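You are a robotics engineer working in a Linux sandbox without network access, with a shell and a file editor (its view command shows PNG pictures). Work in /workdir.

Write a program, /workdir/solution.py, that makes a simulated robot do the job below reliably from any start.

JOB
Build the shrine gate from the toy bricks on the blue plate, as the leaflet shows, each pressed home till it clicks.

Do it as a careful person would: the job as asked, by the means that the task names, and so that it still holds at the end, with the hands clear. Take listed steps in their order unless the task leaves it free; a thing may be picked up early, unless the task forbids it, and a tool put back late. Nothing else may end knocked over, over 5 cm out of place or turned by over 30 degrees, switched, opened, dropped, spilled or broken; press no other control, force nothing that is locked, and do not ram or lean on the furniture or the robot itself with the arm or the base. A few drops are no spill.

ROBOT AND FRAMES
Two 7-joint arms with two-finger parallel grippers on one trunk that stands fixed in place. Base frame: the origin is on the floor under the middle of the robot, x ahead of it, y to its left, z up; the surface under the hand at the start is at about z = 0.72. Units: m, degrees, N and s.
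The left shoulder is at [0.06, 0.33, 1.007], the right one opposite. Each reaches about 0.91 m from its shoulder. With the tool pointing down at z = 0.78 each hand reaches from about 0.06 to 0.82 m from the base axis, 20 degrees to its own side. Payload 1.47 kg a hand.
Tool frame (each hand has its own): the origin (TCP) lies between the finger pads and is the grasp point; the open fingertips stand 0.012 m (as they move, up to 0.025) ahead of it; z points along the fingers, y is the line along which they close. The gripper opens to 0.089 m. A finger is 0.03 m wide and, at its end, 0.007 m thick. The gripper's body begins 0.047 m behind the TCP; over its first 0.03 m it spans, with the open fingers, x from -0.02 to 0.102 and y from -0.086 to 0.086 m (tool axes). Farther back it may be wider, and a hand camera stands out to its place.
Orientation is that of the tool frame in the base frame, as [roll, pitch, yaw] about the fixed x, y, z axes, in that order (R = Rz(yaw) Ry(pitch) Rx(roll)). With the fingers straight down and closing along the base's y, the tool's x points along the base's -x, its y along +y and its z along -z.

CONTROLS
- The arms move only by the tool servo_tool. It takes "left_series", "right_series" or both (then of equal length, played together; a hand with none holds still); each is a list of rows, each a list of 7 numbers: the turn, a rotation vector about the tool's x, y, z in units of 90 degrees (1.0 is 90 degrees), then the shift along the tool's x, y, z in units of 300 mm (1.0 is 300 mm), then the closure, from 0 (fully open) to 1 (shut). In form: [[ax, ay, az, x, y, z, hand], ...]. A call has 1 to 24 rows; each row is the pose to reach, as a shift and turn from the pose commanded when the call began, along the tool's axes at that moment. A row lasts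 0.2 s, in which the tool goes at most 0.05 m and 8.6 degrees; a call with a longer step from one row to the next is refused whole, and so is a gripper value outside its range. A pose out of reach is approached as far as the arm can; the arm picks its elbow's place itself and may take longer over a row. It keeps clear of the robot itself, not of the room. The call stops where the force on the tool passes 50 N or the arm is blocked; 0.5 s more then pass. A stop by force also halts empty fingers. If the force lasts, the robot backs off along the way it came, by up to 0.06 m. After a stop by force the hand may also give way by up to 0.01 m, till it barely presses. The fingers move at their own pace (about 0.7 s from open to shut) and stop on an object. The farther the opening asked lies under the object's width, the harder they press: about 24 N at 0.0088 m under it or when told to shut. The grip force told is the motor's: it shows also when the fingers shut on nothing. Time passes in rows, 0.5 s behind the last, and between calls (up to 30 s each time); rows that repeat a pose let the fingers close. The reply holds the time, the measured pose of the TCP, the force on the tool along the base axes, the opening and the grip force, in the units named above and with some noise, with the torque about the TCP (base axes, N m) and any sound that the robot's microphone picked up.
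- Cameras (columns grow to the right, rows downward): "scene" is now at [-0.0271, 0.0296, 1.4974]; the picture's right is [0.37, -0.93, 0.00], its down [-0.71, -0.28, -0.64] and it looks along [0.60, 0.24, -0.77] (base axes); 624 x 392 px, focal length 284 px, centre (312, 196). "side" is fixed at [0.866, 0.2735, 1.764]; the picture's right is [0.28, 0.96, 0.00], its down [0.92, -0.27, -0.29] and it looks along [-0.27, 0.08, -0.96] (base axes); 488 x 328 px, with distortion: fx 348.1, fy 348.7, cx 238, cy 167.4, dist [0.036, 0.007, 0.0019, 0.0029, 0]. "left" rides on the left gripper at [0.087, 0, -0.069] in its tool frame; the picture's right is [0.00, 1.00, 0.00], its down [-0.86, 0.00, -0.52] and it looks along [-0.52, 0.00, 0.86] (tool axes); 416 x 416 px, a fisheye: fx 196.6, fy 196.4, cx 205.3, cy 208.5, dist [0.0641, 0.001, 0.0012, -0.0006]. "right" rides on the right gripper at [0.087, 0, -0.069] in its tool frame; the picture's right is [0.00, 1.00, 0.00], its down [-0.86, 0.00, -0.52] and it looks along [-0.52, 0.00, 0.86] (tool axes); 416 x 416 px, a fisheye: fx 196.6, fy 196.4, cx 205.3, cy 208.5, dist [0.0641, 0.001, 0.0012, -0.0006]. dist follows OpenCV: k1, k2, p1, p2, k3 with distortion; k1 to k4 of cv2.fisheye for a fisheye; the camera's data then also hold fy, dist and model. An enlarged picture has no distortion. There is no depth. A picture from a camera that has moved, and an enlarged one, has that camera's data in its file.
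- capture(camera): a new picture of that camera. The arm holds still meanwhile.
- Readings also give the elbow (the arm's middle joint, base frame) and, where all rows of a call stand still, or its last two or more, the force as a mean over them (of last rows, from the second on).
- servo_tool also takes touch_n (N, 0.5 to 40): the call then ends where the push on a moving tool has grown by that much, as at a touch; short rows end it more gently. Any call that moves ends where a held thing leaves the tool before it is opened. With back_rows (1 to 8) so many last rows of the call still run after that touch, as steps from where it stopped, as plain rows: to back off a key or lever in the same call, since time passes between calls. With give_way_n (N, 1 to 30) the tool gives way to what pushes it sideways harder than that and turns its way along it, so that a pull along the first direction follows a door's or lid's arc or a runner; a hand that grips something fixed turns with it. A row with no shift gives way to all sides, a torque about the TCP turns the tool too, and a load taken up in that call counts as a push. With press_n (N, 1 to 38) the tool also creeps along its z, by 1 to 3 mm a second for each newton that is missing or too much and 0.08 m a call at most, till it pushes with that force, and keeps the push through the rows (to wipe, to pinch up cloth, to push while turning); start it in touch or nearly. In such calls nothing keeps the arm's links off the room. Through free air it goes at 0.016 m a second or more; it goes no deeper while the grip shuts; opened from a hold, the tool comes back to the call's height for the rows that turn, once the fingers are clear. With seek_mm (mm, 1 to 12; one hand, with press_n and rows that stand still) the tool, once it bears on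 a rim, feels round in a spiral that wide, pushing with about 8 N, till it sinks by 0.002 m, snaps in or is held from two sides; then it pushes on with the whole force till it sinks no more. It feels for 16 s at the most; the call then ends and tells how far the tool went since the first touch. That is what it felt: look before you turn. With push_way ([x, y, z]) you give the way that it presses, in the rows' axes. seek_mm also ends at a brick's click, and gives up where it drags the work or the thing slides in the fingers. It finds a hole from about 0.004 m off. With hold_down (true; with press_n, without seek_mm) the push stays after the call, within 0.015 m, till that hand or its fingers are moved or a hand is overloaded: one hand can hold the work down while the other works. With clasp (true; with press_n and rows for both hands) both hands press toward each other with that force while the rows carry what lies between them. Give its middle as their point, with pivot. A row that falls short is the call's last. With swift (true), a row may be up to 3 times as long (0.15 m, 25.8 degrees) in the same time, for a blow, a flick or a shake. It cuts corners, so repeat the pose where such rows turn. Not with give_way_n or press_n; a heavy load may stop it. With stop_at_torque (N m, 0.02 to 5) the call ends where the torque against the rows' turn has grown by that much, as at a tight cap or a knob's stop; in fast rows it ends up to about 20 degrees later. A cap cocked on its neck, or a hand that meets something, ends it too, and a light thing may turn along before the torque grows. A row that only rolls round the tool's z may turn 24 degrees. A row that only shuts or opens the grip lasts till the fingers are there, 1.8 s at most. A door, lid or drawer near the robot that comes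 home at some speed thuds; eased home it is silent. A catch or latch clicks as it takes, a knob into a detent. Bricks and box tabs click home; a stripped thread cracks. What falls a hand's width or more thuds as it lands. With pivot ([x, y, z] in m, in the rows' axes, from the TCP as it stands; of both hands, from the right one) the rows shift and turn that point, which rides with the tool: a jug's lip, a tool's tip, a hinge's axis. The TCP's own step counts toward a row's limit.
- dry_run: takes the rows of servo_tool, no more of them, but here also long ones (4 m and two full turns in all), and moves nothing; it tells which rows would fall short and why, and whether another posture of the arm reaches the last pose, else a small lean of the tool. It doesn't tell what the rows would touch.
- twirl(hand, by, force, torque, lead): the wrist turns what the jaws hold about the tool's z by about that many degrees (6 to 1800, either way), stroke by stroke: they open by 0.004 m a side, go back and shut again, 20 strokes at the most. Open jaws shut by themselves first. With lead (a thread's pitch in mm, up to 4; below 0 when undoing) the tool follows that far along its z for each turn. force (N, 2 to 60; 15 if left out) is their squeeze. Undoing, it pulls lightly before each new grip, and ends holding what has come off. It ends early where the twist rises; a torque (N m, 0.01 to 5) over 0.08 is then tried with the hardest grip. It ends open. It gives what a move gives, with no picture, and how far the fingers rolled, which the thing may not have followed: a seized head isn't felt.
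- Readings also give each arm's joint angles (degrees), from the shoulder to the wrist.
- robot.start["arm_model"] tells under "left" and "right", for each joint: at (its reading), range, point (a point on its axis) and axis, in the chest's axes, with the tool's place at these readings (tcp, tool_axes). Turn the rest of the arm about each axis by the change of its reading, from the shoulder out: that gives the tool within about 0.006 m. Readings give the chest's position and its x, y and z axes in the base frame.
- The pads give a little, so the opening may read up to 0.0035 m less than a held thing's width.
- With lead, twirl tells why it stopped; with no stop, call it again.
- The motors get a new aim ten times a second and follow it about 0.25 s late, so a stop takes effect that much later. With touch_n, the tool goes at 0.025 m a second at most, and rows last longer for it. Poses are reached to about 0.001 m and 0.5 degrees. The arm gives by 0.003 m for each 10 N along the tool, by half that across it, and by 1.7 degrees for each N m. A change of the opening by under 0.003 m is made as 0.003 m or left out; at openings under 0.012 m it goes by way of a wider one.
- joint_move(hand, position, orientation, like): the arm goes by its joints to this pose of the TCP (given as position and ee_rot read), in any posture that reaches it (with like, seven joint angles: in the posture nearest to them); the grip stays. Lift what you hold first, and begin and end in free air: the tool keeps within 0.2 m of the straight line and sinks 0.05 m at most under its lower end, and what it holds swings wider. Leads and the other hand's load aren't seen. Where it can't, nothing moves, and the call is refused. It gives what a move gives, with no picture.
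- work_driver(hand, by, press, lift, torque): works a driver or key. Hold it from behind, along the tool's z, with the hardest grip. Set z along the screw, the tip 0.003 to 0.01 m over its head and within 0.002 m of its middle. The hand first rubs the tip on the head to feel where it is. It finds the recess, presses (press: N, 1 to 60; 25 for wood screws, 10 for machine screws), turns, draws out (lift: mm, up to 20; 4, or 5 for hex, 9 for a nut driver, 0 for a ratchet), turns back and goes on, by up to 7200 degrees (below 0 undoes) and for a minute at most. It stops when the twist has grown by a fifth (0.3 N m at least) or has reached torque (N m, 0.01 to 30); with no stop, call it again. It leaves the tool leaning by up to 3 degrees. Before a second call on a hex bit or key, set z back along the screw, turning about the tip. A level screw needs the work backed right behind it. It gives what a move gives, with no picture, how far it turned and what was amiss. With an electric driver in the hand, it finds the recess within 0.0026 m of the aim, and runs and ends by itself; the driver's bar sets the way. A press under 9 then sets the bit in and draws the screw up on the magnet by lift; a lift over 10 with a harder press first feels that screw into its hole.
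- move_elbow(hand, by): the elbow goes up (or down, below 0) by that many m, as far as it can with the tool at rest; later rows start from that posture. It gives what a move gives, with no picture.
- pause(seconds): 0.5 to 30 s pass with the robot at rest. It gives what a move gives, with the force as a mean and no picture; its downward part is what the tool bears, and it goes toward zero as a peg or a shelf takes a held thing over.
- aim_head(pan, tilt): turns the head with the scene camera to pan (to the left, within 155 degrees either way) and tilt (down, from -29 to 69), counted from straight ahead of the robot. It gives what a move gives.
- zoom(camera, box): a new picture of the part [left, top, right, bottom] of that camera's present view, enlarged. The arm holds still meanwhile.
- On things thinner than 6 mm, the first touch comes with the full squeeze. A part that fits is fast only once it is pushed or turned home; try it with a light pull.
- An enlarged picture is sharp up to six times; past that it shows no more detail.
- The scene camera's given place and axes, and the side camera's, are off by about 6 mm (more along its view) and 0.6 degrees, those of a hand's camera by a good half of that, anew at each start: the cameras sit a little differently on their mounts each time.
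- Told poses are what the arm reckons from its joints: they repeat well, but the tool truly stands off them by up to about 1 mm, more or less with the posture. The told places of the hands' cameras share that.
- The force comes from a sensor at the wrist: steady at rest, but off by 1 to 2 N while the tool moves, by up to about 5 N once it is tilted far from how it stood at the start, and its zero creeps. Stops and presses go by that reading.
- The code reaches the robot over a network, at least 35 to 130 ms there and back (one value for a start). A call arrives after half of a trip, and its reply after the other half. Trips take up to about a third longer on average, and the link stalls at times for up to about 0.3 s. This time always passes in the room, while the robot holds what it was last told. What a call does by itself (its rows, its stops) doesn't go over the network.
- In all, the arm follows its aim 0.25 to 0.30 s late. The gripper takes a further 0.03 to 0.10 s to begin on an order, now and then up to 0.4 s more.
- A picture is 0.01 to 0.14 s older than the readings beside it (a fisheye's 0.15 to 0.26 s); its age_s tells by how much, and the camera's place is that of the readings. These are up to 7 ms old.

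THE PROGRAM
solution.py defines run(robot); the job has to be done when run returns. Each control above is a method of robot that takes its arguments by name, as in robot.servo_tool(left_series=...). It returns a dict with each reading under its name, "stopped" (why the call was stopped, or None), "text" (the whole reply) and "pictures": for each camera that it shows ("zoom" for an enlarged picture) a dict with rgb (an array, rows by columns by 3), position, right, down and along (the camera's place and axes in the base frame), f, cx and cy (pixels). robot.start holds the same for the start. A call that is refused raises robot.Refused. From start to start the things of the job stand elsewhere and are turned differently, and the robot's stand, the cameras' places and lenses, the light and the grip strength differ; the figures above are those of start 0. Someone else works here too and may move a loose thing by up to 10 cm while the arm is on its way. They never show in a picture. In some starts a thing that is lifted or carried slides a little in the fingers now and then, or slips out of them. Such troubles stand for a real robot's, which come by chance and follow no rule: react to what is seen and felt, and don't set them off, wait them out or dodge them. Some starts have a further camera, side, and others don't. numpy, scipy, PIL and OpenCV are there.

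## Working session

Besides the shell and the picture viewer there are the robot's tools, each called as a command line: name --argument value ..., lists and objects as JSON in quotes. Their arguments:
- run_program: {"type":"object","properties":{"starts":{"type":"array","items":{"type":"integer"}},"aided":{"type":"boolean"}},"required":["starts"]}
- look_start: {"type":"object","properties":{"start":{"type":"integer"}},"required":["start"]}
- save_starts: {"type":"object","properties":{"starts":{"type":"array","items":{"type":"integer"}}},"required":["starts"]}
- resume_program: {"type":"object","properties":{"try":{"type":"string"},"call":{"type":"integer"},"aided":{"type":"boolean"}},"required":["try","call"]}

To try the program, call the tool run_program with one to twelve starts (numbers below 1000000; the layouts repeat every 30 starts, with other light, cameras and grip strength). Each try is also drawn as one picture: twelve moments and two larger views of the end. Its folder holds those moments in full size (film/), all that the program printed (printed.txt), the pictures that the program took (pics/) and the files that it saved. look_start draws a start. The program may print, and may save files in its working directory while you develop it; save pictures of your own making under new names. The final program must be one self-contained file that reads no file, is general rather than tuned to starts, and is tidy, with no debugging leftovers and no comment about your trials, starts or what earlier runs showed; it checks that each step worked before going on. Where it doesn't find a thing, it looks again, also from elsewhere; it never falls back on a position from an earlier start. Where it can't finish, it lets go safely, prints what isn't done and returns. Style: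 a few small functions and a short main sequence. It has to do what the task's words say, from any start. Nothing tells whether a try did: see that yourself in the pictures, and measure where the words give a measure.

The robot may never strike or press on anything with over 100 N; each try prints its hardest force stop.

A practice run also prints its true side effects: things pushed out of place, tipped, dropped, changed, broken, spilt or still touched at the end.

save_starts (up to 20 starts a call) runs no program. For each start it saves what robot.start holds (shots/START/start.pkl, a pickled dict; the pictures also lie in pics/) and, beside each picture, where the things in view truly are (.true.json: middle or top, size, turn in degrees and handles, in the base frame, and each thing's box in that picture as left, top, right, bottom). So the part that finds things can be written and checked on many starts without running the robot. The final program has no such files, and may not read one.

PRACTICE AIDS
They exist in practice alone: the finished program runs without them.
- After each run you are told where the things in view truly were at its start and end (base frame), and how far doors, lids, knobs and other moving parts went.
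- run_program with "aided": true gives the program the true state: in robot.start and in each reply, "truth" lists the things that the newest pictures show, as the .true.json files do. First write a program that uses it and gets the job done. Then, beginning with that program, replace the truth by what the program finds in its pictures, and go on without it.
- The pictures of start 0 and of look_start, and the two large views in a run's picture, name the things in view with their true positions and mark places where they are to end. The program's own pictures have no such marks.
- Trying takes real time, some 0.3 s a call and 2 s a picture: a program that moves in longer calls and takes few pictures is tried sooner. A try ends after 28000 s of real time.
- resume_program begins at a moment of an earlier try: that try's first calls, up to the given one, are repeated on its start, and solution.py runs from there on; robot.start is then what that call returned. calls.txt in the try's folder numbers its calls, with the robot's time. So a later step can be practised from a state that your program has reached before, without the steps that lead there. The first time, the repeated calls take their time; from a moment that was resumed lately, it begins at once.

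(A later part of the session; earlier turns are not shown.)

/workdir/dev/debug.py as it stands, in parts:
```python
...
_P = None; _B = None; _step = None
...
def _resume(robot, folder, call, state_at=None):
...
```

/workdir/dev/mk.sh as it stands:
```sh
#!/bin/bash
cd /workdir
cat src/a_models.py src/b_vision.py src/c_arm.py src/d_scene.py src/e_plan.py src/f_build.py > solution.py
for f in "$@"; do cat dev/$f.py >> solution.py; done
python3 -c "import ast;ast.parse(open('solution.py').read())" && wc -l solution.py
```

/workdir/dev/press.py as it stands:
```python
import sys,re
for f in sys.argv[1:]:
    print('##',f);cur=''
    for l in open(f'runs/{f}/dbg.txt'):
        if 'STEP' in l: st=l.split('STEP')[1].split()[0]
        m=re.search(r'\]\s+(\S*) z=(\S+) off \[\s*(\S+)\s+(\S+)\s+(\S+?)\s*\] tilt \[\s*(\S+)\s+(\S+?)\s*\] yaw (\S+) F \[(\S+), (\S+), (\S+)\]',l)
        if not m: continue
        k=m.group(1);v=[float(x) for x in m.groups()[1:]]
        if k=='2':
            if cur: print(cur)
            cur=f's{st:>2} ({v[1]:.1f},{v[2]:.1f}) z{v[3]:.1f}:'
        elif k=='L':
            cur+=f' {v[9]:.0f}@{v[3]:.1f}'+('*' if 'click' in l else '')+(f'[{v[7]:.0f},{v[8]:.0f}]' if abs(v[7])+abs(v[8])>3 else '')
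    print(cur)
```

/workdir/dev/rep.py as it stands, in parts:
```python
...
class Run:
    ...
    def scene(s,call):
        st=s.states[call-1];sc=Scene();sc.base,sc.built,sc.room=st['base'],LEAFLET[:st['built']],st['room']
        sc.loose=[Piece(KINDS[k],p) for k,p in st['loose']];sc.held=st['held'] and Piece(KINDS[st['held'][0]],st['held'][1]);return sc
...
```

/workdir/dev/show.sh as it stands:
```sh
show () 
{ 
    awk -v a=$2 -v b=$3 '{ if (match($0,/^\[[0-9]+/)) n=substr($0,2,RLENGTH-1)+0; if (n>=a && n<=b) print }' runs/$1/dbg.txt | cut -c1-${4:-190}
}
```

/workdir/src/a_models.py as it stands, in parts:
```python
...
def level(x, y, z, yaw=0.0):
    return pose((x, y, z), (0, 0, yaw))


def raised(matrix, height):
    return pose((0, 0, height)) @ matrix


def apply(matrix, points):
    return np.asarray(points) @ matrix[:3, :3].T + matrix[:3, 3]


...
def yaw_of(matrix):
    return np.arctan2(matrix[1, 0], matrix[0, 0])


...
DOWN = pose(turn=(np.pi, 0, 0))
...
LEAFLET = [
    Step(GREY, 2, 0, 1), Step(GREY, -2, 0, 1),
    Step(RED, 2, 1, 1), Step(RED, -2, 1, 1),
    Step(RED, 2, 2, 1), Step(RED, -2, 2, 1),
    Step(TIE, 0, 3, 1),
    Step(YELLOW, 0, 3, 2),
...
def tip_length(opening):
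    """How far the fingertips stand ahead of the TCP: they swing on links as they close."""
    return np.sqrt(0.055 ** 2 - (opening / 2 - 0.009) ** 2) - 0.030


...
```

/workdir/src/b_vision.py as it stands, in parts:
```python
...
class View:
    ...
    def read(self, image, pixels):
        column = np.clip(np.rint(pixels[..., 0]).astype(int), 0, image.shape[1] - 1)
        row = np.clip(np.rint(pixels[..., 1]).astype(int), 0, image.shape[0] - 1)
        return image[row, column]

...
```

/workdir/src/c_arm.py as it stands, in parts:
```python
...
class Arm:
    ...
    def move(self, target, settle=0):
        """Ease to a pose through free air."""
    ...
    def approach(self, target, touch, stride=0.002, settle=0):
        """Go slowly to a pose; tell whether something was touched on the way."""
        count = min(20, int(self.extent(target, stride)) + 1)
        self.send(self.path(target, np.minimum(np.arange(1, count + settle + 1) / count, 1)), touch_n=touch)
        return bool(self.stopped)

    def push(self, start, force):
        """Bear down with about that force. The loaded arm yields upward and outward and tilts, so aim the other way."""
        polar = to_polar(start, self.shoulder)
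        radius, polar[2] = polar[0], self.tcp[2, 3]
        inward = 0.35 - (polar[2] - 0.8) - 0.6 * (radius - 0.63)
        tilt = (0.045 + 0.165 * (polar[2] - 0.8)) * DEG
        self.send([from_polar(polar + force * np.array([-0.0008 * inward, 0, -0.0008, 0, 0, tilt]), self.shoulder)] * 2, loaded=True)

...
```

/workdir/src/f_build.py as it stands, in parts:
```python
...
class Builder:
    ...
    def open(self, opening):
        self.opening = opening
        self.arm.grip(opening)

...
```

```bash
cd /workdir; python3 dev/press.py 020_start5 020_start1; . dev/show.sh; grep -n "force on\|50" runs/020_start5/calls.txt | head -5; show 020_start5 322 345; echo; show 020_start1 280 375 | grep -v "4 z=\|PICK"
```

```text
## 020_start5
s 0 (-0.0,-0.1) z2.9: 5@2.6 8@0.4 15@-0.7* 0@-0.6
s 1 (0.0,-0.1) z3.0: 5@2.8 10@2.5 11@-0.1* 0@-0.1
s 2 (0.1,-0.4) z3.2: 5@3.0 10@2.3 12@-0.2* 0@-0.1
s 3 (0.5,0.3) z3.6: 5@3.3 11@3.3 18@3.3 16@-1.5* 0@-1.4
s 4 (0.1,-0.4) z3.5: 5@3.5 10@3.7 16@3.7 20@3.3 19@-2.1* 1@-2.1
s 5 (-0.6,-0.0) z3.5: 5@3.3 10@2.8 12@0.1* 1@0.3
s 6 (0.5,-0.2) z3.5: 5@3.3 10@3.1 16@2.9 18@0.3 26@-0.5* 1@-0.2
s 7 (0.1,-0.5) z3.2: 5@3.0 10@2.6 13@-0.2* 0@-0.1
s 8 (-0.2,-0.7) z3.2: 4@2.9 10@2.6 11@-0.6* 1@-0.6
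s 9 (-0.2,0.4) z3.0: 5@3.0 10@2.9 17@2.7 22@2.6 27@2.4 3@-3.2* 3@-3.2
s10 (-0.1,-0.5) z3.3: 5@3.1 10@3.0 15@2.8 22@2.8 27@2.6 28@-0.9 0@-0.8
s11 (0.1,0.0) z3.8: 5@3.6 10@3.4 16@3.2 22@2.9 22@-0.4* 1@-0.2
s12 (-0.1,-0.3) z3.3: 5@2.8 9@1.8 14@-0.0 21@-0.5* 0@-0.2
s13 (-0.1,0.4) z3.4: 4@3.2 10@2.9 11@0.2* 0@0.3
## 020_start1
s 0 (0.1,-0.4) z3.2: 5@3.0 9@2.4 11@-0.3*[2,1] 0@-0.3
s 1 (0.1,0.0) z3.2: 4@2.9 10@2.7 10@-0.2* 1@0.0
s 2 (0.0,-0.7) z3.8: 4@3.3 9@2.8 12@0.1* 0@0.2
s 3 (-0.3,0.5) z4.2: 4@2.4 12@2.0[-3,-0] 13@-0.5* 1@-0.3
s 4 (-0.3,0.1) z3.4: 4@3.3 9@2.9 11@0.2* 0@0.2
s 5 (0.1,0.6) z4.1: 5@3.9 9@3.6 12@0.6* 0@0.6
s 6 (-0.2,-0.4) z3.7: 4@3.6 9@3.3 15@3.2 20@3.0 21@-0.1* -0@-0.1
s 7 (-0.1,-0.4) z3.7: 5@3.7 9@3.5 16@3.5 21@3.4[-2,-1] 25@3.2 22@-2.7* 0@-2.9
s 8 (-0.0,-0.5) z3.5: 4@2.3 10@2.1 10@-0.6* 0@-0.4
s 9 (0.1,-0.1) z4.0: 5@4.0 10@3.9 16@3.9 0@4.0
s 9 (-0.6,0.3) z3.0: 5@3.0 10@2.6 11@-0.2* 1@-0.2
s10 (-0.2,0.1) z4.1: 5@4.0 9@3.8 14@3.7 21@3.6 26@3.4[-4,-0] 29@3.1 0@3.2
s11 (-0.2,0.1) z3.5: 5@3.4 10@3.2 14@3.0 20@2.8 21@-0.4* 0@-0.4
s12 (0.1,-0.1) z4.2: 4@3.7 8@3.2 9@0.4* 0@0.5
s13 (-0.2,0.2) z3.6: 5@3.4 10@2.8 12@0.0* 0@0.1
50:50 109.6 s servo_tool
78:78 150.6 s servo_tool
146:146 250.4 s servo_tool
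147:147 250.5 s zoom
150:150 255.8 s zoom
[322 515s]     2 z=0.8593  F [0.0, 0.3, 0.0] w 0.0  the force on the tool 
[323 516s]     L z=0.8591  F [-0.1, -0.5, 5.1] w 0.0  
[324 516s]     L z=0.8591  F [1.0, 0.6, 9.2] w 0.0  
[325 518s]     L z=0.8587  F [-0.4, -0.2, 15.4] w 0.0  
[326 518s]     L z=0.8576  F [1.4, 1.3, 19.6] w 0.0  
[327 520s]     L z=0.8576  F [-1.1, 1.5, 26.2] w 0.0  
[328 520s]     L z=0.8575  F [-2.1, 0.9, 31.5] w 0.0  
[329 521s]     L z=0.8574  F [-2.2, 1.9, 38.0] w 0.0  
[330 522s]     L z=0.8576  F [-0.4, 0.2, 0.2] w 0.0  
[333 529s]     2 z=0.8578  F [-0.5, 0.3, 0.6] w 0.0  the force on the tool 
[334 530s]     L z=0.8578  F [-0.2, -0.2, 5.0] w 0.0  
[335 531s]     L z=0.8577  F [0.1, 0.7, 9.8] w 0.0  
[336 532s]     L z=0.8576  F [-1.7, 0.4, 16.6] w 0.0  
[337 533s]     L z=0.8577  F [-2.5, 1.0, 22.1] w 0.0  
[338 534s]     L z=0.8576  F [-1.1, 1.0, 26.4] w 0.0  click
[339 535s]     L z=0.8578  F [-0.2, -0.1, 0.4] w 0.0  
tamp 10 340 True clicks 0 1
[340 536s] tamp True [] cpu 0.5
[340 536s] ==== STEP 11 black 2x4 brick
[340 536s] PICK black2x4brick(0.510,0.267,83) polar [454.02  -7.92 750.67 -89.28   0.     0.  ] open 0.042
[341 537s]      z=0.8792  F [-0.3, 0.3, -0.1] w 0.0416  

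[280 477s] pick w 0.0315 [88, 'P88'] cpu 0.5
[283 483s] sight held [-0.16  0.35  0.   -0.   -0.02  0.1 ] base [ 1.16 -0.19  0.    0.    0.    0.  ] [77, 'P77', 88, 'P88', 53, 52, 38, 37] cpu 1.8
[285 489s]     3.5 z=0.8299 off [ 1.33 -0.18  9.2 ] tilt [-0.08  0.  ] yaw 0.2 F [-0.3, -0.2, 0.1] w 0.0315  
[287 489s] sight held [-0.76 -0.39  0.9   0.    0.09 -0.07] base [-0.16 -0.3   0.    0.    0.    0.03] [73, 'P74', 88, 'P88'] cpu 3.1
[289 495s]     2 z=0.8256 off [ 0.06 -0.05  3.99] tilt [-0.07  0.1 ] yaw 0.3 F [-0.6, -0.2, 0.5] w 0.0315  the force on the tool 
[290 496s]     L z=0.8256 off [0.08 0.24 4.  ] tilt [ 0.03 -0.2 ] yaw 0.2 F [-0.7, -0.8, 5.3] w 0.0315  
[291 497s]     L z=0.8255 off [0.07 0.27 3.91] tilt [ 0.23 -0.2 ] yaw 0.2 F [0.2, -0.3, 9.8] w 0.0315  
[292 498s]     L z=0.8255 off [0.11 0.23 3.91] tilt [ 0.33 -0.1 ] yaw 0.3 F [-0.8, -0.8, 16.0] w 0.0315  
[293 499s]     L z=0.8256 off [ 0.17 -0.13  3.99] tilt [-0.17 -0.1 ] yaw 0.2 F [-0.2, -0.5, 0.0] w 0.0315  
miss 9 294
[294 500s] press_on None [] cpu 0.1
[296 500s] sight held [ 0.93  0.08  0.    0.   -0.25 -0.05] base [0.07 0.04 0.   0.   0.   0.  ] [72, 'P69', 87, 'P88'] cpu 2.4
[298 506s]     2 z=0.8244 off [-0.62  0.28  3.  ] tilt [ 0.08 -0.1 ] yaw -0.3 F [-0.1, -0.4, 0.2] w 0.0315  the force on the tool 
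[299 507s]     L z=0.8244 off [-0.25 -0.21  3.  ] tilt [-0.02 -0.  ] yaw -0.3 F [0.2, 0.6, 4.9] w 0.0315  
[300 508s]     L z=0.8240 off [-0.18 -0.13  2.6 ] tilt [ 0.08 -0.3 ] yaw -0.3 F [0.6, 0.2, 9.8] w 0.0315  
[301 509s]     L z=0.8212 off [-0.12 -0.56 -0.19] tilt [ 0.28 -0.01] yaw -0.2 F [1.0, 0.0, 10.8] w 0.0315  click
[302 510s]     L z=0.8212 off [ 0.07 -0.78 -0.19] tilt [0.18 0.09] yaw -0.2 F [-0.6, -0.5, 0.7] w 0.0315  
[302 510s] press_on True [] cpu 0.0
[303 511s]      z=0.8212  F [-0.3, -0.6, 0.0] w 0.0423  
[304 512s] ==== STEP 10 red 2x8 brick
[305 513s]      z=0.8665  F [-0.1, -0.6, 0.1] w 0.0423  
[311 522s]      z=0.7509  F [-0.3, -0.2, 0.1] w 0.0315  
[312 523s] pick w 0.0315 [93, 'P94'] cpu 0.7
[316 528s] sight held [ 0.78  0.25  0.    0.    0.13 -0.02] base [-0.34  0.61  0.    0.    0.   -0.33] [88, 'P83', 94, 'P95', 36, 43, 48, 46] cpu 2.0
[318 534s]     3.5 z=0.8493 off [-0.08 -0.56  9.49] tilt [-0.07  0.2 ] yaw 0.1 F [-0.1, -0.8, -0.3] w 0.0315  
[320 534s] sight held [-0.31 -0.14  0.01  0.   -0.13  0.08] base [ 0.21 -0.04  0.    0.    0.   -0.04] [88, 'P85', 94, 'P95'] cpu 3.4
[322 540s]     2 z=0.8439 off [-0.22  0.05  4.08] tilt [-0.1  0.1] yaw -0.0 F [-1.0, -0.4, 0.4] w 0.0315  the force on the tool 
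[323 541s]     L z=0.8438 off [ 0.02 -0.19  3.98] tilt [ 0.  -0.1] yaw 0.1 F [-0.7, -0.3, 4.6] w 0.0315  
[324 542s]     L z=0.8436 off [-0.06 -0.06  3.78] tilt [0.  0.2] yaw 0.1 F [0.5, -0.4, 9.1] w 0.0315  
[325 543s]     L z=0.8435 off [-0.05 -0.17  3.68] tilt [-0.1  0. ] yaw 0.1 F [-0.8, -0.2, 13.9] w 0.0315  
[326 544s]     L z=0.8434 off [-0.08 -0.18  3.58] tilt [-0.1  0.2] yaw 0.1 F [-2.3, -0.7, 20.7] w 0.0315  
[327 545s]     L z=0.8432 off [ 0.04 -0.14  3.38] tilt [-0.1  0. ] yaw 0.1 F [-3.5, -0.3, 25.5] w 0.0315  
[328 546s]     L z=0.8429 off [ 0.1  -0.14  3.08] tilt [-0.2  0. ] yaw 0.1 F [-2.0, -0.4, 29.4] w 0.0315  
[329 547s]     L z=0.8430 off [0.15 0.07 3.18] tilt [-0.2  0. ] yaw 0.1 F [0.0, -0.4, 0.1] w 0.0315  
[329 547s] press_on True [] cpu 0.1
[330 548s]      z=0.8429  F [-0.1, -0.3, -0.3] w 0.0423  
[332 550s]      z=0.8879  F [0.0, -0.6, -0.6] w 0.0  
[334 556s]     2 z=0.8600  F [-0.4, -0.7, 0.5] w 0.0  the force on the tool 
[335 557s]     L z=0.8599  F [1.0, -0.1, 4.5] w 0.0  
[336 558s]     L z=0.8599  F [1.0, -0.5, 9.4] w 0.0  
[337 559s]     L z=0.8598  F [-0.7, 0.0, 15.9] w 0.0  
[338 560s]     L z=0.8582  F [-0.4, -0.4, 17.8] w 0.0  
[339 561s]     L z=0.8581  F [-1.6, -0.6, 25.2] w 0.0  
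[340 562s]     L z=0.8581  F [-2.8, -0.1, 30.4] w 0.0  
[341 563s]     L z=0.8580  F [-1.9, -0.7, 36.0] w 0.0  
[342 564s]     L z=0.8579  F [-3.7, -0.1, 41.3] w 0.0  
[343 565s]     L z=0.8583  F [-0.5, -1.5, 2.5] w 0.0  
[346 572s]     2 z=0.8615  F [-0.5, -0.5, 0.5] w 0.0  the force on the tool 
[347 573s]     L z=0.8614  F [1.4, 0.1, 4.3] w 0.0  
[348 574s]     L z=0.8613  F [1.1, -0.5, 8.6] w 0.0  
[349 575s]     L z=0.8605  F [0.5, -0.3, 13.5] w 0.0  
[350 576s]     L z=0.8585  F [1.9, 1.3, 16.6] w 0.0  
[351 577s]     L z=0.8576  F [1.5, 1.8, 23.6] w 0.0  
[352 578s]     L z=0.8575  F [0.5, 1.2, 29.6] w 0.0  
[353 579s]     L z=0.8574  F [-1.4, 1.7, 34.9] w 0.0  
[354 580s]     L z=0.8573  F [-2.0, 2.0, 39.7] w 0.0  
[355 581s]     L z=0.8577  F [-0.5, -0.3, 1.5] w 0.0  
[358 588s]     2 z=0.8580  F [0.0, -0.9, 0.2] w 0.0  the force on the tool 
[359 588s]     L z=0.8579  F [-0.4, -0.4, 4.8] w 0.0  
[360 590s]     L z=0.8578  F [1.5, -0.9, 9.1] w 0.0  
[361 590s]     L z=0.8577  F [-0.5, -0.2, 15.1] w 0.0  
[362 592s]     L z=0.8577  F [-1.8, 0.2, 20.1] w 0.0  
[363 593s]     L z=0.8576  F [-2.3, -0.5, 24.9] w 0.0  
[364 594s]     L z=0.8573  F [-1.1, -0.7, 29.2] w 0.0  pop
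[365 595s]     L z=0.8573  F [-2.8, -0.1, 35.9] w 0.0  
[366 596s]     L z=0.8573  F [-2.4, 0.9, 40.6] w 0.0  
[367 597s]     L z=0.8575  F [-0.7, -0.7, 0.4] w 0.0  
tamp 10 368 True clicks 0 -1
[368 598s] tamp True [] cpu 0.4
[368 598s] ==== STEP 11 black 2x4 brick
[369 599s]      z=0.8792  F [-0.2, -0.5, -0.3] w 0.0421  
[375 608s]      z=0.7508  F [-0.2, -0.8, 0.1] w 0.0315  
```

```bash
cd /workdir && cat > dev/heard.py <<'EOF'
import pickle,sys
for name in sys.argv[1:]:
    start,log,states=pickle.load(open(f'/workdir/runs/{name}/log.pkl','rb'))
    print(name,' '.join(f"{i+1}:s{states[i]['built']}:{r['heard']}" for i,(n,k,r) in enumerate(log) if r.get('heard')))
EOF
python3 dev/heard.py 020_start1 020_start5 018_start0 018_start7; python3 - <<'EOF'
import pickle
start,log,states=pickle.load(open('/workdir/runs/020_start1/log.pkl','rb'))
print(log[363][2]['text'])
print(log[363][2].keys())
t=[r['truth'] for n,k,r in log if r.get('pictures') and r.get('truth')]
for x in t[-1]: print(x)
EOF
```

```text
020_start1 40:s0:click 74:s1:click 96:s2:click 134:s3:click 157:s4:click 181:s5:click 206:s6:click 232:s7:click 255:s8:click 301:s9:click 364:s10:pop 391:s11:click, click 415:s12:click 453:s13:click
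020_start5 40:s0:click 61:s1:click 82:s2:click 105:s3:click 132:s4:click 156:s5:click 181:s6:click 204:s7:click 227:s8:click 266:s9:click 338:s10:click 363:s11:click 389:s12:click 414:s13:click
018_start0 103:s0:click 126:s1:click 150:s2:click 174:s3:click 199:s4:click 225:s5:click 258:s6:click 310:s7:click 348:s8:click 373:s9:click 421:s10:click 574:s11:click 711:s12:click 712:s12:pop 726:s13:click 752:s13:click 753:s13:pop 759:s14:click
018_start7 41:s0:click 63:s1:click 109:s2:click 134:s3:click 157:s4:click 203:s5:click 228:s6:click 277:s7:click 317:s8:click 356:s9:click 403:s10:click 454:s11:click 493:s12:click 546:s13:click
time: 593.6
left_position: [0.6894, 0.3457, 0.8573]
left_ee_rot: [-179.7, 0.0, -104.3]
left_force: [-1.1, -0.7, 29.2]
left_moment: [0.07, -0.13, 0.08]
left_gripper_width: 0.0
left_grip_force: 22.2
left_joint angles: [-16.4, 38.7, 20.1, 83.1, -14.2, 60.5, -97.7]
left_elbow: [0.2777, 0.3749, 1.2049]
right_position: [0.6612, -0.3933, 1.0801]
right_ee_rot: [-180.0, 0.0, 174.1]
right_force: [0.7, -0.3, 0.6]
right_moment: [0.05, 0.11, 0.0]
right_gripper_width: 0.0888
right_grip_force: 0.0
right_joint angles: [23.5, 39.0, -55.9, 56.7, 31.7, 97.7, 165.2]
right_elbow: [0.2668, -0.287, 1.2159]
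left joints allow a turn about the tool's z of: [90.0, -300.0]
chest position: [-0.0005, -0.0002, 1.0068]
chest axes: [[1.0, 0.0, 0.0007], [0.0, 1.0, 0.0003], [-0.0007, -0.0003, 1.0]]
head pan, tilt: [17.4, 49.6]
heard: pop
dict_keys(['stopped', 'text', 'time', 'left_position', 'left_ee_rot', 'left_force', 'left_moment', 'left_gripper_width', 'left_grip_force', 'left_joint angles', 'left_elbow', 'right_position', 'right_ee_rot', 'right_force', 'right_moment', 'right_gripper_width', 'right_grip_force', 'right_joint angles', 'right_elbow', "left joints allow a turn about the tool's z of", 'chest position', 'chest axes', 'head pan, tilt', 'heard', 'truth', 'pictures'])
{'name': 'blue base plate', 'centre': [0.686, 0.345, 0.725], 'size': [0.16, 0.064, 0.011], 'yaw': 76.0, 'tilt': 0, 'foot_top_z': [0.72, 0.731]}
{'name': 'grey two-by-two brick', 'centre': [0.694, 0.376, 0.738], 'size': [0.032, 0.032, 0.023], 'yaw': 166.0, 'tilt': 0, 'foot_top_z': [0.726, 0.75]}
{'name': 'grey two-by-two brick', 'centre': [0.678, 0.314, 0.738], 'size': [0.032, 0.032, 0.023], 'yaw': -104.0, 'tilt': 0, 'foot_top_z': [0.726, 0.75]}
{'name': 'red two-by-two brick', 'centre': [0.678, 0.314, 0.757], 'size': [0.032, 0.032, 0.023], 'yaw': -14.0, 'tilt': 0, 'foot_top_z': [0.746, 0.769]}
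{'name': 'red two-by-two brick', 'centre': [0.694, 0.376, 0.802], 'size': [0.032, 0.032, 0.023], 'yaw': -104.0, 'tilt': 0, 'foot_top_z': [0.79, 0.814]}
{'name': 'red two-by-two brick', 'centre': [0.694, 0.376, 0.757], 'size': [0.032, 0.032, 0.023], 'yaw': -14.0, 'tilt': 0, 'foot_top_z': [0.746, 0.769]}
{'name': 'red two-by-two brick', 'centre': [0.678, 0.314, 0.777], 'size': [0.032, 0.032, 0.023], 'yaw': -104.0, 'tilt': 0, 'foot_top_z': [0.765, 0.788]}
{'name': 'red two-by-eight building plate', 'centre': [0.686, 0.345, 0.789], 'size': [0.128, 0.032, 0.011], 'yaw': -104.0, 'tilt': 0, 'foot_top_z': [0.784, 0.795]}
{'name': 'yellow two-by-two brick', 'centre': [0.686, 0.345, 0.802], 'size': [0.032, 0.032, 0.023], 'yaw': 166.0, 'tilt': 0, 'foot_top_z': [0.79, 0.814]}
{'name': 'red two-by-two brick', 'centre': [0.678, 0.314, 0.802], 'size': [0.032, 0.032, 0.023], 'yaw': 166.0, 'tilt': 0, 'foot_top_z': [0.79, 0.814]}
{'name': 'red two-by-two brick', 'centre': [0.694, 0.376, 0.776], 'size': [0.032, 0.032, 0.023], 'yaw': -14.0, 'tilt': 0, 'foot_top_z': [0.765, 0.788]}
{'name': 'red two-by-eight brick', 'centre': [0.686, 0.345, 0.821], 'size': [0.128, 0.032, 0.023], 'yaw': 76.0, 'tilt': 0, 'foot_top_z': [0.81, 0.833]}
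{'name': 'black two-by-four brick', 'centre': [0.687, 0.345, 0.841], 'size': [0.064, 0.032, 0.023], 'yaw': -104.0, 'tilt': 0, 'foot_top_z': [0.829, 0.852]}
{'name': 'black two-by-three sloped brick', 'centre': [0.7, 0.399, 0.84], 'size': [0.048, 0.032, 0.023], 'yaw': 75.0, 'tilt': 0, 'foot_top_z': [0.829, 0.852]}
{'name': 'black two-by-three sloped brick', 'centre': [0.672, 0.289, 0.849], 'size': [0.048, 0.032, 0.023], 'yaw': -104.0, 'tilt': 0, 'foot_top_z': [0.837, 0.861]}
{'name': 'leaflet', 'centre': [0.35, 0.468, 0.853], 'size': [0.42, 0.193, 0.265], 'yaw': 106.0, 'tilt': 0, 'foot_top_z': [0.72, 0.985]}
```

```bash
cd /workdir && cat dev/x_tamp.py; . dev/show.sh; show 018_start0 385 425 | grep -v "4 z=\|PICK\|sight"; echo; show 018_start7 368 408 | grep -v "4 z=\|PICK\|sight"; show 020_start1 386 393
```

```text
_bi = Builder.build_in
def _bi2(s, step):
    _bi(s, step)
    if step.kind in (TIE, LINTEL, RIDGE, SLOPE, YELLOW):
        s.tamp(step); s.arm.move(raised(s.arm.aim, 0.02))
Builder.build_in = _bi2
[393 635s]     2 z=0.8438 off [ 0.23 -0.34  3.9 ] tilt [-0.08  0.1 ] yaw -0.1 F [0.5, -0.4, 0.0] w 0.0317  the force on the tool 
[394 636s]     L z=0.8437 off [ 0.2  -0.17  3.8 ] tilt [-0.08  0.2 ] yaw -0.1 F [1.2, 0.5, 4.3] w 0.0317  
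[395 637s]     L z=0.8435 off [ 0.23 -0.18  3.6 ] tilt [-0.08  0.4 ] yaw -0.1 F [0.8, 1.1, 9.2] w 0.0317  
[396 638s]     L z=0.8434 off [ 0.21 -0.25  3.5 ] tilt [0.02 0.7 ] yaw -0.1 F [-0.3, 0.5, 15.7] w 0.0317  
[397 639s]     L z=0.8432 off [ 0.13 -0.13  3.3 ] tilt [0.12 0.9 ] yaw -0.1 F [-1.3, 0.9, 20.7] w 0.0317  
[398 640s]     L z=0.8430 off [ 0.16 -0.2   3.1 ] tilt [0.12 1.2 ] yaw -0.1 F [-3.2, 1.3, 25.3] w 0.0317  
[399 641s]     L z=0.8422 off [-0.01 -0.54  2.31] tilt [0.32 1.5 ] yaw 0.0 F [-3.3, 1.0, 29.5] w 0.0317  
[400 642s]     L z=0.8381 off [-0.07 -0.47 -1.79] tilt [0.32 1.6 ] yaw 0.0 F [-1.8, 0.9, 30.0] w 0.0317  
[401 643s]     L z=0.8386 off [-1.13 -0.09 -1.3 ] tilt [0.22 0.  ] yaw -0.1 F [-0.2, 0.4, 0.7] w 0.0317  
[402 644s]      z=0.8378  F [0.2, -0.2, -0.3] w 0.0425  
[404 647s]      z=0.8835  F [0.0, -0.2, -0.2] w 0.0  
[406 652s]     2 z=0.8571  F [-0.1, -0.1, 0.4] w 0.0  the force on the tool 
[407 653s]     L z=0.8570  F [0.0, -0.7, 4.3] w 0.0  
[408 654s]     L z=0.8570  F [-0.9, -0.3, 9.0] w 0.0  
[409 655s]     L z=0.8568  F [-2.6, 0.3, 14.9] w 0.0  
[410 656s]     L z=0.8567  F [-0.5, 0.3, 19.1] w 0.0  
[411 657s]     L z=0.8565  F [-0.9, 0.5, 24.0] w 0.0  
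[412 658s]     L z=0.8565  F [-1.5, 0.2, 28.7] w 0.0  
[413 659s]     L z=0.8564  F [-3.1, 0.8, 33.7] w 0.0  
[414 660s]     L z=0.8564  F [-3.5, 0.4, 38.6] w 0.0  
[415 661s]     L z=0.8567  F [-0.2, 0.2, 0.4] w 0.0  
[418 667s]     2 z=0.8572  F [-0.1, -0.2, 0.1] w 0.0  the force on the tool 
[419 668s]     L z=0.8571  F [-0.5, -0.7, 4.6] w 0.0  
[420 669s]     L z=0.8570  F [-1.3, -0.3, 9.8] w 0.0  
[421 670s]     L z=0.8567  F [-0.5, 0.6, 14.9] w 0.0  click
[422 671s]     L z=0.8569  F [0.3, 0.1, 0.1] w 0.0  
tamp 423 True clicks 1
[423 672s] tamp True [] cpu 0.1
[424 673s]      z=0.8711  F [0.1, 0.0, -0.4] w 0.0  

[376 563s]     2 z=0.8441 off [-0.4  -0.33  4.2 ] tilt [-0.02  0.2 ] yaw -0.1 F [0.2, -0.3, 0.1] w 0.0316  the force on the tool 
[377 564s]     L z=0.8439 off [-0.39 -0.39  4.  ] tilt [-0.02  0.5 ] yaw -0.1 F [-0.2, -0.6, 5.2] w 0.0316  
[378 565s]     L z=0.8437 off [-0.32 -0.39  3.8 ] tilt [-0.12  0.7 ] yaw -0.1 F [-0.4, -0.4, 10.2] w 0.0316  
[379 566s]     L z=0.8434 off [-0.48 -0.23  3.51] tilt [-0.12  1.  ] yaw -0.0 F [-1.8, -0.6, 17.1] w 0.0316  
[380 568s]     L z=0.8432 off [-0.46 -0.29  3.31] tilt [-0.12  1.3 ] yaw -0.0 F [-2.7, -0.7, 22.4] w 0.0316  
[381 569s]     L z=0.8429 off [-0.5  -0.34  3.02] tilt [-0.02  1.6 ] yaw -0.0 F [-3.0, 0.7, 27.7] w 0.0316  
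[382 570s]     L z=0.8389 off [-0.54 -0.4  -0.97] tilt [0.08 1.9 ] yaw -0.0 F [-0.2, 0.4, 27.4] w 0.0316  
[383 571s]     L z=0.8383 off [-0.73 -0.78 -1.57] tilt [-0.02  2.1 ] yaw -0.0 F [-3.1, 0.3, 37.6] w 0.0316  
[384 572s]     L z=0.8383 off [ 0.29  0.23 -1.6 ] tilt [-0.02  0.3 ] yaw -0.1 F [0.0, 0.0, 0.8] w 0.0316  
[385 573s]      z=0.8383  F [0.1, -0.2, 0.2] w 0.0424  
[387 576s]      z=0.8834  F [0.0, -0.4, -0.4] w 0.0  
[389 581s]     2 z=0.8576  F [0.0, 0.0, 0.3] w 0.0  the force on the tool 
[390 582s]     L z=0.8576  F [0.2, -0.2, 5.1] w 0.0  
[391 583s]     L z=0.8575  F [-0.4, -0.2, 10.4] w 0.0  
[392 584s]     L z=0.8572  F [-1.2, -0.3, 16.3] w 0.0  
[393 585s]     L z=0.8572  F [-2.3, -0.2, 22.2] w 0.0  
[394 586s]     L z=0.8571  F [-2.1, -0.3, 25.8] w 0.0  
[395 587s]     L z=0.8570  F [-2.9, -0.3, 31.3] w 0.0  
[396 588s]     L z=0.8569  F [-4.4, -0.1, 38.4] w 0.0  
[397 589s]     L z=0.8576  F [-0.3, -0.5, 0.6] w 0.0  
[400 596s]     2 z=0.8581  F [0.0, -0.3, 0.5] w 0.0  the force on the tool 
[401 597s]     L z=0.8580  F [0.0, -0.5, 5.3] w 0.0  
[402 598s]     L z=0.8579  F [-1.9, 0.1, 11.0] w 0.0  
[403 599s]     L z=0.8576  F [-0.8, 0.7, 16.3] w 0.0  click
[404 600s]     L z=0.8578  F [-0.7, -0.2, 0.7] w 0.0  
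tamp 405 True clicks 1
[405 601s] tamp True [] cpu 0.1
[406 602s]      z=0.8711  F [0.1, -0.3, -0.4] w 0.0  
[408 607s]     2 z=0.8576  F [-0.2, 0.1, 0.3] w 0.0  the force on the tool 
[386 625s]     2 z=0.8630 off [-0.16  0.09  3.5 ] tilt [-0.25 -0.  ] yaw -0.1 F [-0.3, -0.6, 0.2] w 0.0315  the force on the tool 
[387 626s]     L z=0.8629 off [-0.07  0.03  3.4 ] tilt [-0.15 -0.2 ] yaw -0.1 F [-0.1, -0.2, 4.9] w 0.0315  
[388 627s]     L z=0.8627 off [-0.09  0.02  3.2 ] tilt [-0.15 -0.  ] yaw -0.1 F [-1.2, -0.7, 10.0] w 0.0315  
[389 628s]     L z=0.8625 off [-0.13  0.14  3.  ] tilt [ 0.05 -0.  ] yaw -0.1 F [0.0, -0.1, 14.0] w 0.0315  
[390 629s]     L z=0.8623 off [-0.07 -0.38  2.8 ] tilt [-0.05  0.2 ] yaw -0.1 F [-1.7, 0.2, 20.1] w 0.0315  
[391 630s]     L z=0.8591 off [-0.14  0.21 -0.4 ] tilt [-0.15 -0.  ] yaw -0.1 F [-0.2, -0.4, 20.9] w 0.0315  click, click
[392 631s]     L z=0.8591 off [-0.14  0.21 -0.4 ] tilt [-0.15 -0.  ] yaw -0.1 F [-0.3, -0.7, 0.2] w 0.0315  
[392 631s] press_on True [] cpu 0.0
[393 632s]      z=0.8591  F [-0.3, -0.7, -0.2] w 0.0423  
```

```bash
cd /workdir && cat > dev/x_pop.py <<'EOF'

def _poke(b, step, along, across=0.0, most=39, opening=0.0):
    arm, kind, seat = b.arm, step.kind, b.scene.base @ step.seat
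    yaw = yaw_of(seat) + np.pi * (seat[:3, 0] @ arm.aim[:3, 0] < 0)
    top = level(*apply(seat, (along, across, kind.size[2] + tip_length(opening))), yaw) @ DOWN
    arm.move(raised(top, 0.015), settle=2)
    arm.approach(raised(top, -0.003), touch=2, stride=0.0015)
    out = [f'{(arm.tcp[2, 3] - top[2, 3]) * 1e3:.1f}']; start = arm.aim
    for force in [*np.arange(5.3, most + 1, 5.3), 0]:
        arm.push(start, force)
        out.append(f"{arm.force[2]:.0f}@{(arm.tcp[2, 3] - top[2, 3]) * 1e3:.1f}{_P.log[-1][2].get('heard') or ''}")
    arm.move(raised(top, 0.015))
    print(f'{along * 1e3:.0f},{across * 1e3:.0f}:', ' '.join(out), _P.log[-1][2].get('heard') or '')

def _run(robot):
    global _step
    b = _resume(robot, 'runs/020_start1', 368)
    st = LEAFLET[10]
    for along, across in ((0, 0), (-.032, 0), (.032, 0), (0, 0), (-.048, 0), (.048, 0), (0, .008), (0, -.008), (-.032, 0), (.032, 0), (0, 0)):
        _poke(b, st, along, across)
EOF
dev/mk.sh debug x_pop
```

```text
1354 solution.py
```

resume_program --try "020_start1" --call 368

```text
start 1: the program ran to its end; ended at 750 s after 121 calls; force stops 0; side effects: none; picture: runs/021_start1/film.png
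truly, at the start (base frame, m): blue base plate middle [0.691, 0.347, 0.725], turned 75.0 degrees; grey two-by-two brick middle [0.629, 0.567, 0.732], turned -98.0 degrees; grey two-by-two brick middle [0.715, 0.034, 0.732], turned -55.0 degrees; red two-by-two brick middle [0.557, 0.438, 0.732], turned -65.0 degrees; red two-by-two brick middle [0.645, 0.689, 0.732], turned -111.0 degrees; red two-by-two brick middle [0.576, 0.291, 0.732], turned -67.0 degrees; red two-by-two brick middle [0.498, 0.208, 0.732], turned -91.0 degrees; red two-by-eight building plate middle [0.481, 0.092, 0.725], turned -81.0 degrees; yellow two-by-two brick middle [0.533, 0.525, 0.732], turned -93.0 degrees; red two-by-two brick middle [0.784, 0.461, 0.732], turned -89.0 degrees; red two-by-two brick middle [0.714, 0.494, 0.732], turned 80.0 degrees; red two-by-eight brick middle [0.701, 0.146, 0.732], turned 97.0 degrees; black two-by-four brick middle [0.63, 0.189, 0.732], turned -74.0 degrees; black two-by-three sloped brick middle [0.591, 0.087, 0.732], turned -94.0 degrees; black two-by-three sloped brick middle [0.739, 0.566, 0.732], turned 73.0 degrees; leaflet middle [0.35, 0.468, 0.853], turned 106.0 degrees
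truly, at the end (base frame, m): blue base plate middle [0.684, 0.345, 0.725], turned 76.0 degrees; grey two-by-two brick middle [0.692, 0.376, 0.738], turned 166.0 degrees; grey two-by-two brick middle [0.676, 0.314, 0.738], turned -104.0 degrees; red two-by-two brick middle [0.676, 0.314, 0.757], turned -14.0 degrees; red two-by-two brick middle [0.692, 0.376, 0.802], turned -104.0 degrees; red two-by-two brick middle [0.692, 0.376, 0.757], turned -14.0 degrees; red two-by-two brick middle [0.676, 0.314, 0.776], turned -104.0 degrees; red two-by-eight building plate middle [0.684, 0.345, 0.789], turned -104.0 degrees; yellow two-by-two brick middle [0.684, 0.345, 0.802], turned 166.0 degrees; red two-by-two brick middle [0.676, 0.314, 0.802], turned 166.0 degrees; red two-by-two brick middle [0.692, 0.376, 0.776], turned -14.0 degrees; red two-by-eight brick middle [0.684, 0.345, 0.821], turned 76.0 degrees; black two-by-four brick middle [0.63, 0.189, 0.732], turned -74.0 degrees; black two-by-three sloped brick middle [0.591, 0.087, 0.732], turned -94.0 degrees; black two-by-three sloped brick middle [0.739, 0.566, 0.732], turned 73.0 degrees; leaflet middle [0.35, 0.468, 0.853], turned 106.0 degrees
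0,0: 0.3 5@0.2 8@0.2 15@0.1 20@0.1 25@0.0 31@0.0 36@-0.1 0@0.2
-32,0: 0.2 4@0.2 10@0.1 15@0.1 20@0.0 26@0.0 30@-0.1 37@-0.1 0@0.2 click
32,0: 0.2 4@0.2 9@0.1 15@0.1 20@0.0 24@0.0 29@-0.1 35@-0.2 0@0.2
0,0: 0.1 5@0.1 9@0.0 15@0.0 20@0.0 25@-0.1 29@-0.1 36@-0.2 -0@0.1
-48,0: 0.2 4@0.2 9@0.1 15@0.0 21@0.0 25@-0.1 30@-0.2 36@-0.3 2@0.2
48,0: 0.4 5@0.3 9@0.2 15@0.1 20@0.0 24@0.0 30@-0.1 35@-0.2 2@0.2
0,8: 0.4 4@0.3 10@0.3 15@0.2 20@0.1 25@0.0 32@0.0 37@0.0 0@0.1
0,-8: 0.0 4@0.0 9@0.0 15@-0.1 20@-0.1 24@-0.2 29@-0.2 35@-0.2 -0@0.0
-32,0: 0.1 5@0.1 9@0.0 16@0.0 21@-0.1 25@-0.1 30@-0.2 36@-0.3 0@0.1
32,0: 0.3 4@0.3 9@0.2 15@0.1 20@0.1 23@0.0 30@0.0 35@-0.1 2@0.3
0,0: 0.2 5@0.2 9@0.1 16@0.1 20@0.0 25@0.0 29@0.0 35@-0.1 0@0.0
```

```bash
cd /workdir && python3 - <<'EOF'
s=open('dev/x_pop.py').read()
s=s[:s.index('def _run')]+'''def _run(robot):
    global _step
    b = _resume(robot, 'runs/020_start1', 332)
    st = LEAFLET[10]
    for along, across in ((-.032, 0), (.032, 0), (-.032, 0), (0, 0), (.032, 0), (-.032, 0), (0, 0)):
        _poke(b, st, along, across, 43)
'''
open('dev/x_pop.py','w').write(s)
EOF
dev/mk.sh debug x_pop; for d in runs/01[0-7]*; do echo -n "$d: "; grep -o "click\|pop" $d/printed.txt $d/dbg.txt 2>/dev/null | cut -d: -f2 | sort | uniq -c | tr '\n' ' '; echo; done | grep click
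```

```text
1354 solution.py
runs/010_start0:       3 click 
runs/011_start0:       1 click 
runs/016_start4:      11 click 
runs/017_start1:       3 click 
runs/017_start12:      14 click 
runs/017_start23:      14 click 
runs/017_start4:      10 click 
runs/017_start7:      12 click 
```

resume_program --try "020_start1" --call 332

```text
start 1: the program ran to its end; ended at 654 s after 84 calls; force stops 0; side effects: none; picture: runs/022_start1/film.png
truly, at the start (base frame, m): blue base plate middle [0.691, 0.347, 0.725], turned 75.0 degrees; grey two-by-two brick middle [0.629, 0.567, 0.732], turned -98.0 degrees; grey two-by-two brick middle [0.715, 0.034, 0.732], turned -55.0 degrees; red two-by-two brick middle [0.557, 0.438, 0.732], turned -65.0 degrees; red two-by-two brick middle [0.645, 0.689, 0.732], turned -111.0 degrees; red two-by-two brick middle [0.576, 0.291, 0.732], turned -67.0 degrees; red two-by-two brick middle [0.498, 0.208, 0.732], turned -91.0 degrees; red two-by-eight building plate middle [0.481, 0.092, 0.725], turned -81.0 degrees; yellow two-by-two brick middle [0.533, 0.525, 0.732], turned -93.0 degrees; red two-by-two brick middle [0.784, 0.461, 0.732], turned -89.0 degrees; red two-by-two brick middle [0.714, 0.494, 0.732], turned 80.0 degrees; red two-by-eight brick middle [0.701, 0.146, 0.732], turned 97.0 degrees; black two-by-four brick middle [0.63, 0.189, 0.732], turned -74.0 degrees; black two-by-three sloped brick middle [0.591, 0.087, 0.732], turned -94.0 degrees; black two-by-three sloped brick middle [0.739, 0.566, 0.732], turned 73.0 degrees; leaflet middle [0.35, 0.468, 0.853], turned 106.0 degrees
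truly, at the end (base frame, m): blue base plate middle [0.687, 0.345, 0.725], turned 76.0 degrees; grey two-by-two brick middle [0.695, 0.376, 0.738], turned 166.0 degrees; grey two-by-two brick middle [0.679, 0.314, 0.738], turned -104.0 degrees; red two-by-two brick middle [0.679, 0.314, 0.757], turned -15.0 degrees; red two-by-two brick middle [0.695, 0.376, 0.802], turned -104.0 degrees; red two-by-two brick middle [0.695, 0.376, 0.757], turned -14.0 degrees; red two-by-two brick middle [0.679, 0.314, 0.776], turned -104.0 degrees; red two-by-eight building plate middle [0.687, 0.345, 0.789], turned -104.0 degrees; yellow two-by-two brick middle [0.687, 0.345, 0.802], turned 166.0 degrees; red two-by-two brick middle [0.679, 0.314, 0.802], turned 166.0 degrees; red two-by-two brick middle [0.695, 0.376, 0.776], turned -14.0 degrees; red two-by-eight brick middle [0.687, 0.345, 0.821], turned 76.0 degrees; black two-by-four brick middle [0.63, 0.189, 0.732], turned -74.0 degrees; black two-by-three sloped brick middle [0.591, 0.087, 0.732], turned -94.0 degrees; black two-by-three sloped brick middle [0.739, 0.566, 0.732], turned 73.0 degrees; leaflet middle [0.35, 0.468, 0.853], turned 106.0 degrees
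-32,0: 3.0 4@2.9 9@2.9 16@2.8 18@1.0 25@0.8 32@0.8 36@0.8 41@0.7 2@1.2
32,0: 4.0 5@3.9 10@3.7 14@2.9 17@1.0 23@0.2 31@0.1 36@0.1 40@0.0 2@0.4
-32,0: 1.3 5@1.2 9@1.2 15@0.3 20@0.1pop 26@0.0 31@0.0 36@-0.1 41@-0.1 0@0.2
0,0: 0.3 5@0.3 9@0.2 16@0.2 20@0.1 25@0.1 29@0.1 36@-0.1 41@-0.1 0@0.2
32,0: 0.1 4@0.0 9@0.0 15@-0.1 20@-0.1 23@-0.2 30@-0.3 35@-0.3 39@-0.3 2@0.0
-32,0: -0.1 5@-0.1 10@-0.2 16@-0.2 20@-0.3 25@-0.3 30@-0.4 36@-0.4 41@-0.5 2@-0.1
0,0: 0.1 5@0.0 9@0.0 15@-0.1 20@-0.1 25@-0.2 29@-0.2 35@-0.3 40@-0.3 1@0.0
```

```bash
cd /workdir; python3 dev/heard.py 021_start1 022_start1; . dev/show.sh; show 022_start1 333 370 | cut -c1-100; grep -n "click\|pop" runs/017_start12/printed.txt runs/017_start12/dbg.txt 2>/dev/null | cut -c1-150 | tail -8
```

```text
021_start1 40:s0:click 74:s1:click 96:s2:click 134:s3:click 157:s4:click 181:s5:click 206:s6:click 232:s7:click 255:s8:click 301:s9:click 364:s10:pop 390:s10:click
022_start1 40:s0:click 74:s1:click 96:s2:click 134:s3:click 157:s4:click 181:s5:click 206:s6:click 232:s7:click 255:s8:click 301:s9:click 362:s10:pop 370:s10:click
[334 555s]     2 z=0.8603  F [-0.5, -0.4, 0.2] w 0.0  the force on the tool 
[335 556s]     L z=0.8602  F [-0.5, -1.1, 4.4] w 0.0  
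[336 557s]     L z=0.8602  F [1.7, 0.0, 8.8] w 0.0  
[337 558s]     L z=0.8601  F [-0.3, 0.4, 15.6] w 0.0  
[338 559s]     L z=0.8583  F [-0.5, -1.2, 18.0] w 0.0  
[339 560s]     L z=0.8581  F [-2.0, -0.7, 25.3] w 0.0  
[340 561s]     L z=0.8581  F [-4.3, -0.5, 31.9] w 0.0  
[341 562s]     L z=0.8581  F [-2.9, -0.4, 36.4] w 0.0  
[342 563s]     L z=0.8580  F [-3.8, -0.2, 41.3] w 0.0  
[343 564s]     L z=0.8585  F [-1.4, -1.2, 2.1] w 0.0  
-32,0: 3.0 4@2.9 9@2.9 16@2.8 18@1.0 25@0.8 32@0.8 36@0.8 41@0.7 2@1.2 
[346 570s]     2 z=0.8613  F [-0.1, -0.3, 0.3] w 0.0  the force on the tool 
[347 571s]     L z=0.8612  F [-1.5, 0.0, 4.9] w 0.0  
[348 572s]     L z=0.8610  F [-1.5, 0.1, 9.5] w 0.0  
[349 573s]     L z=0.8602  F [0.1, 0.0, 14.1] w 0.0  
[350 574s]     L z=0.8583  F [0.3, 0.6, 17.1] w 0.0  
[351 575s]     L z=0.8575  F [0.1, 1.7, 23.0] w 0.0  
[352 576s]     L z=0.8574  F [-2.0, 1.9, 30.9] w 0.0  
[353 577s]     L z=0.8574  F [-2.7, 1.3, 35.5] w 0.0  
[354 578s]     L z=0.8573  F [-1.7, 2.0, 39.6] w 0.0  
[355 579s]     L z=0.8577  F [-0.4, -0.1, 1.6] w 0.0  
32,0: 4.0 5@3.9 10@3.7 14@2.9 17@1.0 23@0.2 31@0.1 36@0.1 40@0.0 2@0.4 
[358 584s]     2 z=0.8586  F [0.1, -0.4, 0.5] w 0.0  the force on the tool 
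[359 586s]     L z=0.8585  F [-1.0, -0.2, 5.3] w 0.0  
[360 586s]     L z=0.8585  F [0.8, -0.2, 9.3] w 0.0  
[361 588s]     L z=0.8576  F [-0.1, 0.0, 14.7] w 0.0  
[362 588s]     L z=0.8574  F [-1.3, -0.4, 20.3] w 0.0  pop
[363 590s]     L z=0.8573  F [-2.4, 0.3, 25.6] w 0.0  
[364 590s]     L z=0.8573  F [-2.1, 0.3, 31.0] w 0.0  
[365 592s]     L z=0.8572  F [-3.1, 0.8, 36.1] w 0.0  
[366 592s]     L z=0.8572  F [-3.7, 0.2, 41.1] w 0.0  
[367 594s]     L z=0.8575  F [-0.4, -0.4, 0.1] w 0.0  
-32,0: 1.3 5@1.2 9@1.2 15@0.3 20@0.1pop 26@0.0 31@0.0 36@-0.1 41@-0.1 0@0.2 
[370 599s]     2 z=0.8576  F [-0.5, -0.4, 0.1] w 0.0  the force on the tool click
runs/017_start12/dbg.txt:127:[207 318s]     L z=0.8094 off [ 0.35 -0.39  0.15] tilt [-0.28  1.01] yaw -0.0 F [0.0, 0.0, 20.5] w 0.0317  click
runs/017_start12/dbg.txt:142:[231 354s]     L z=0.8212 off [-0.39 -0.4  -0.42] tilt [0.01 0.36] yaw -0.1 F [-0.2, -1.0, 11.4] w 0.0317  click
runs/017_start12/dbg.txt:157:[253 387s]     L z=0.8210 off [-0.21 -0.41 -0.34] tilt [0.08 0.45] yaw 0.0 F [0.9, -0.3, 11.3] w 0.0317  click
runs/017_start12/dbg.txt:174:[277 422s]     L z=0.8261 off [-0.46  0.99 -0.73] tilt [ 0.5  -1.05] yaw 0.2 F [-3.3, -0.6, 25.7] w 0.0317  click
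runs/017_start12/dbg.txt:209:[335 517s]     L z=0.8380 off [-0.04 -1.24 -2.56] tilt [-0.22  1.48] yaw -0.2 F [-4.5, -0.9, 37.9] w 0.0317  click
runs/017_start12/dbg.txt:247:[383 577s]     L z=0.8582 off [ 0.04 -0.36 -0.05] tilt [-0.39  1.2 ] yaw -0.1 F [-1.1, -0.7, 21.6] w 0.0317  click
runs/017_start12/dbg.txt:262:[406 613s]     L z=0.8580 off [ 0.12 -0.21 -0.04] tilt [-0.06  0.58] yaw 0.0 F [0.1, -0.4, 11.5] w 0.0317  click
runs/017_start12/dbg.txt:292:[462 706s]     L z=0.8598 off [-0.14  0.11 -0.17] tilt [-0.09 -0.57] yaw -0.2 F [0.8, 1.1, 11.7] w 0.0317  click
```

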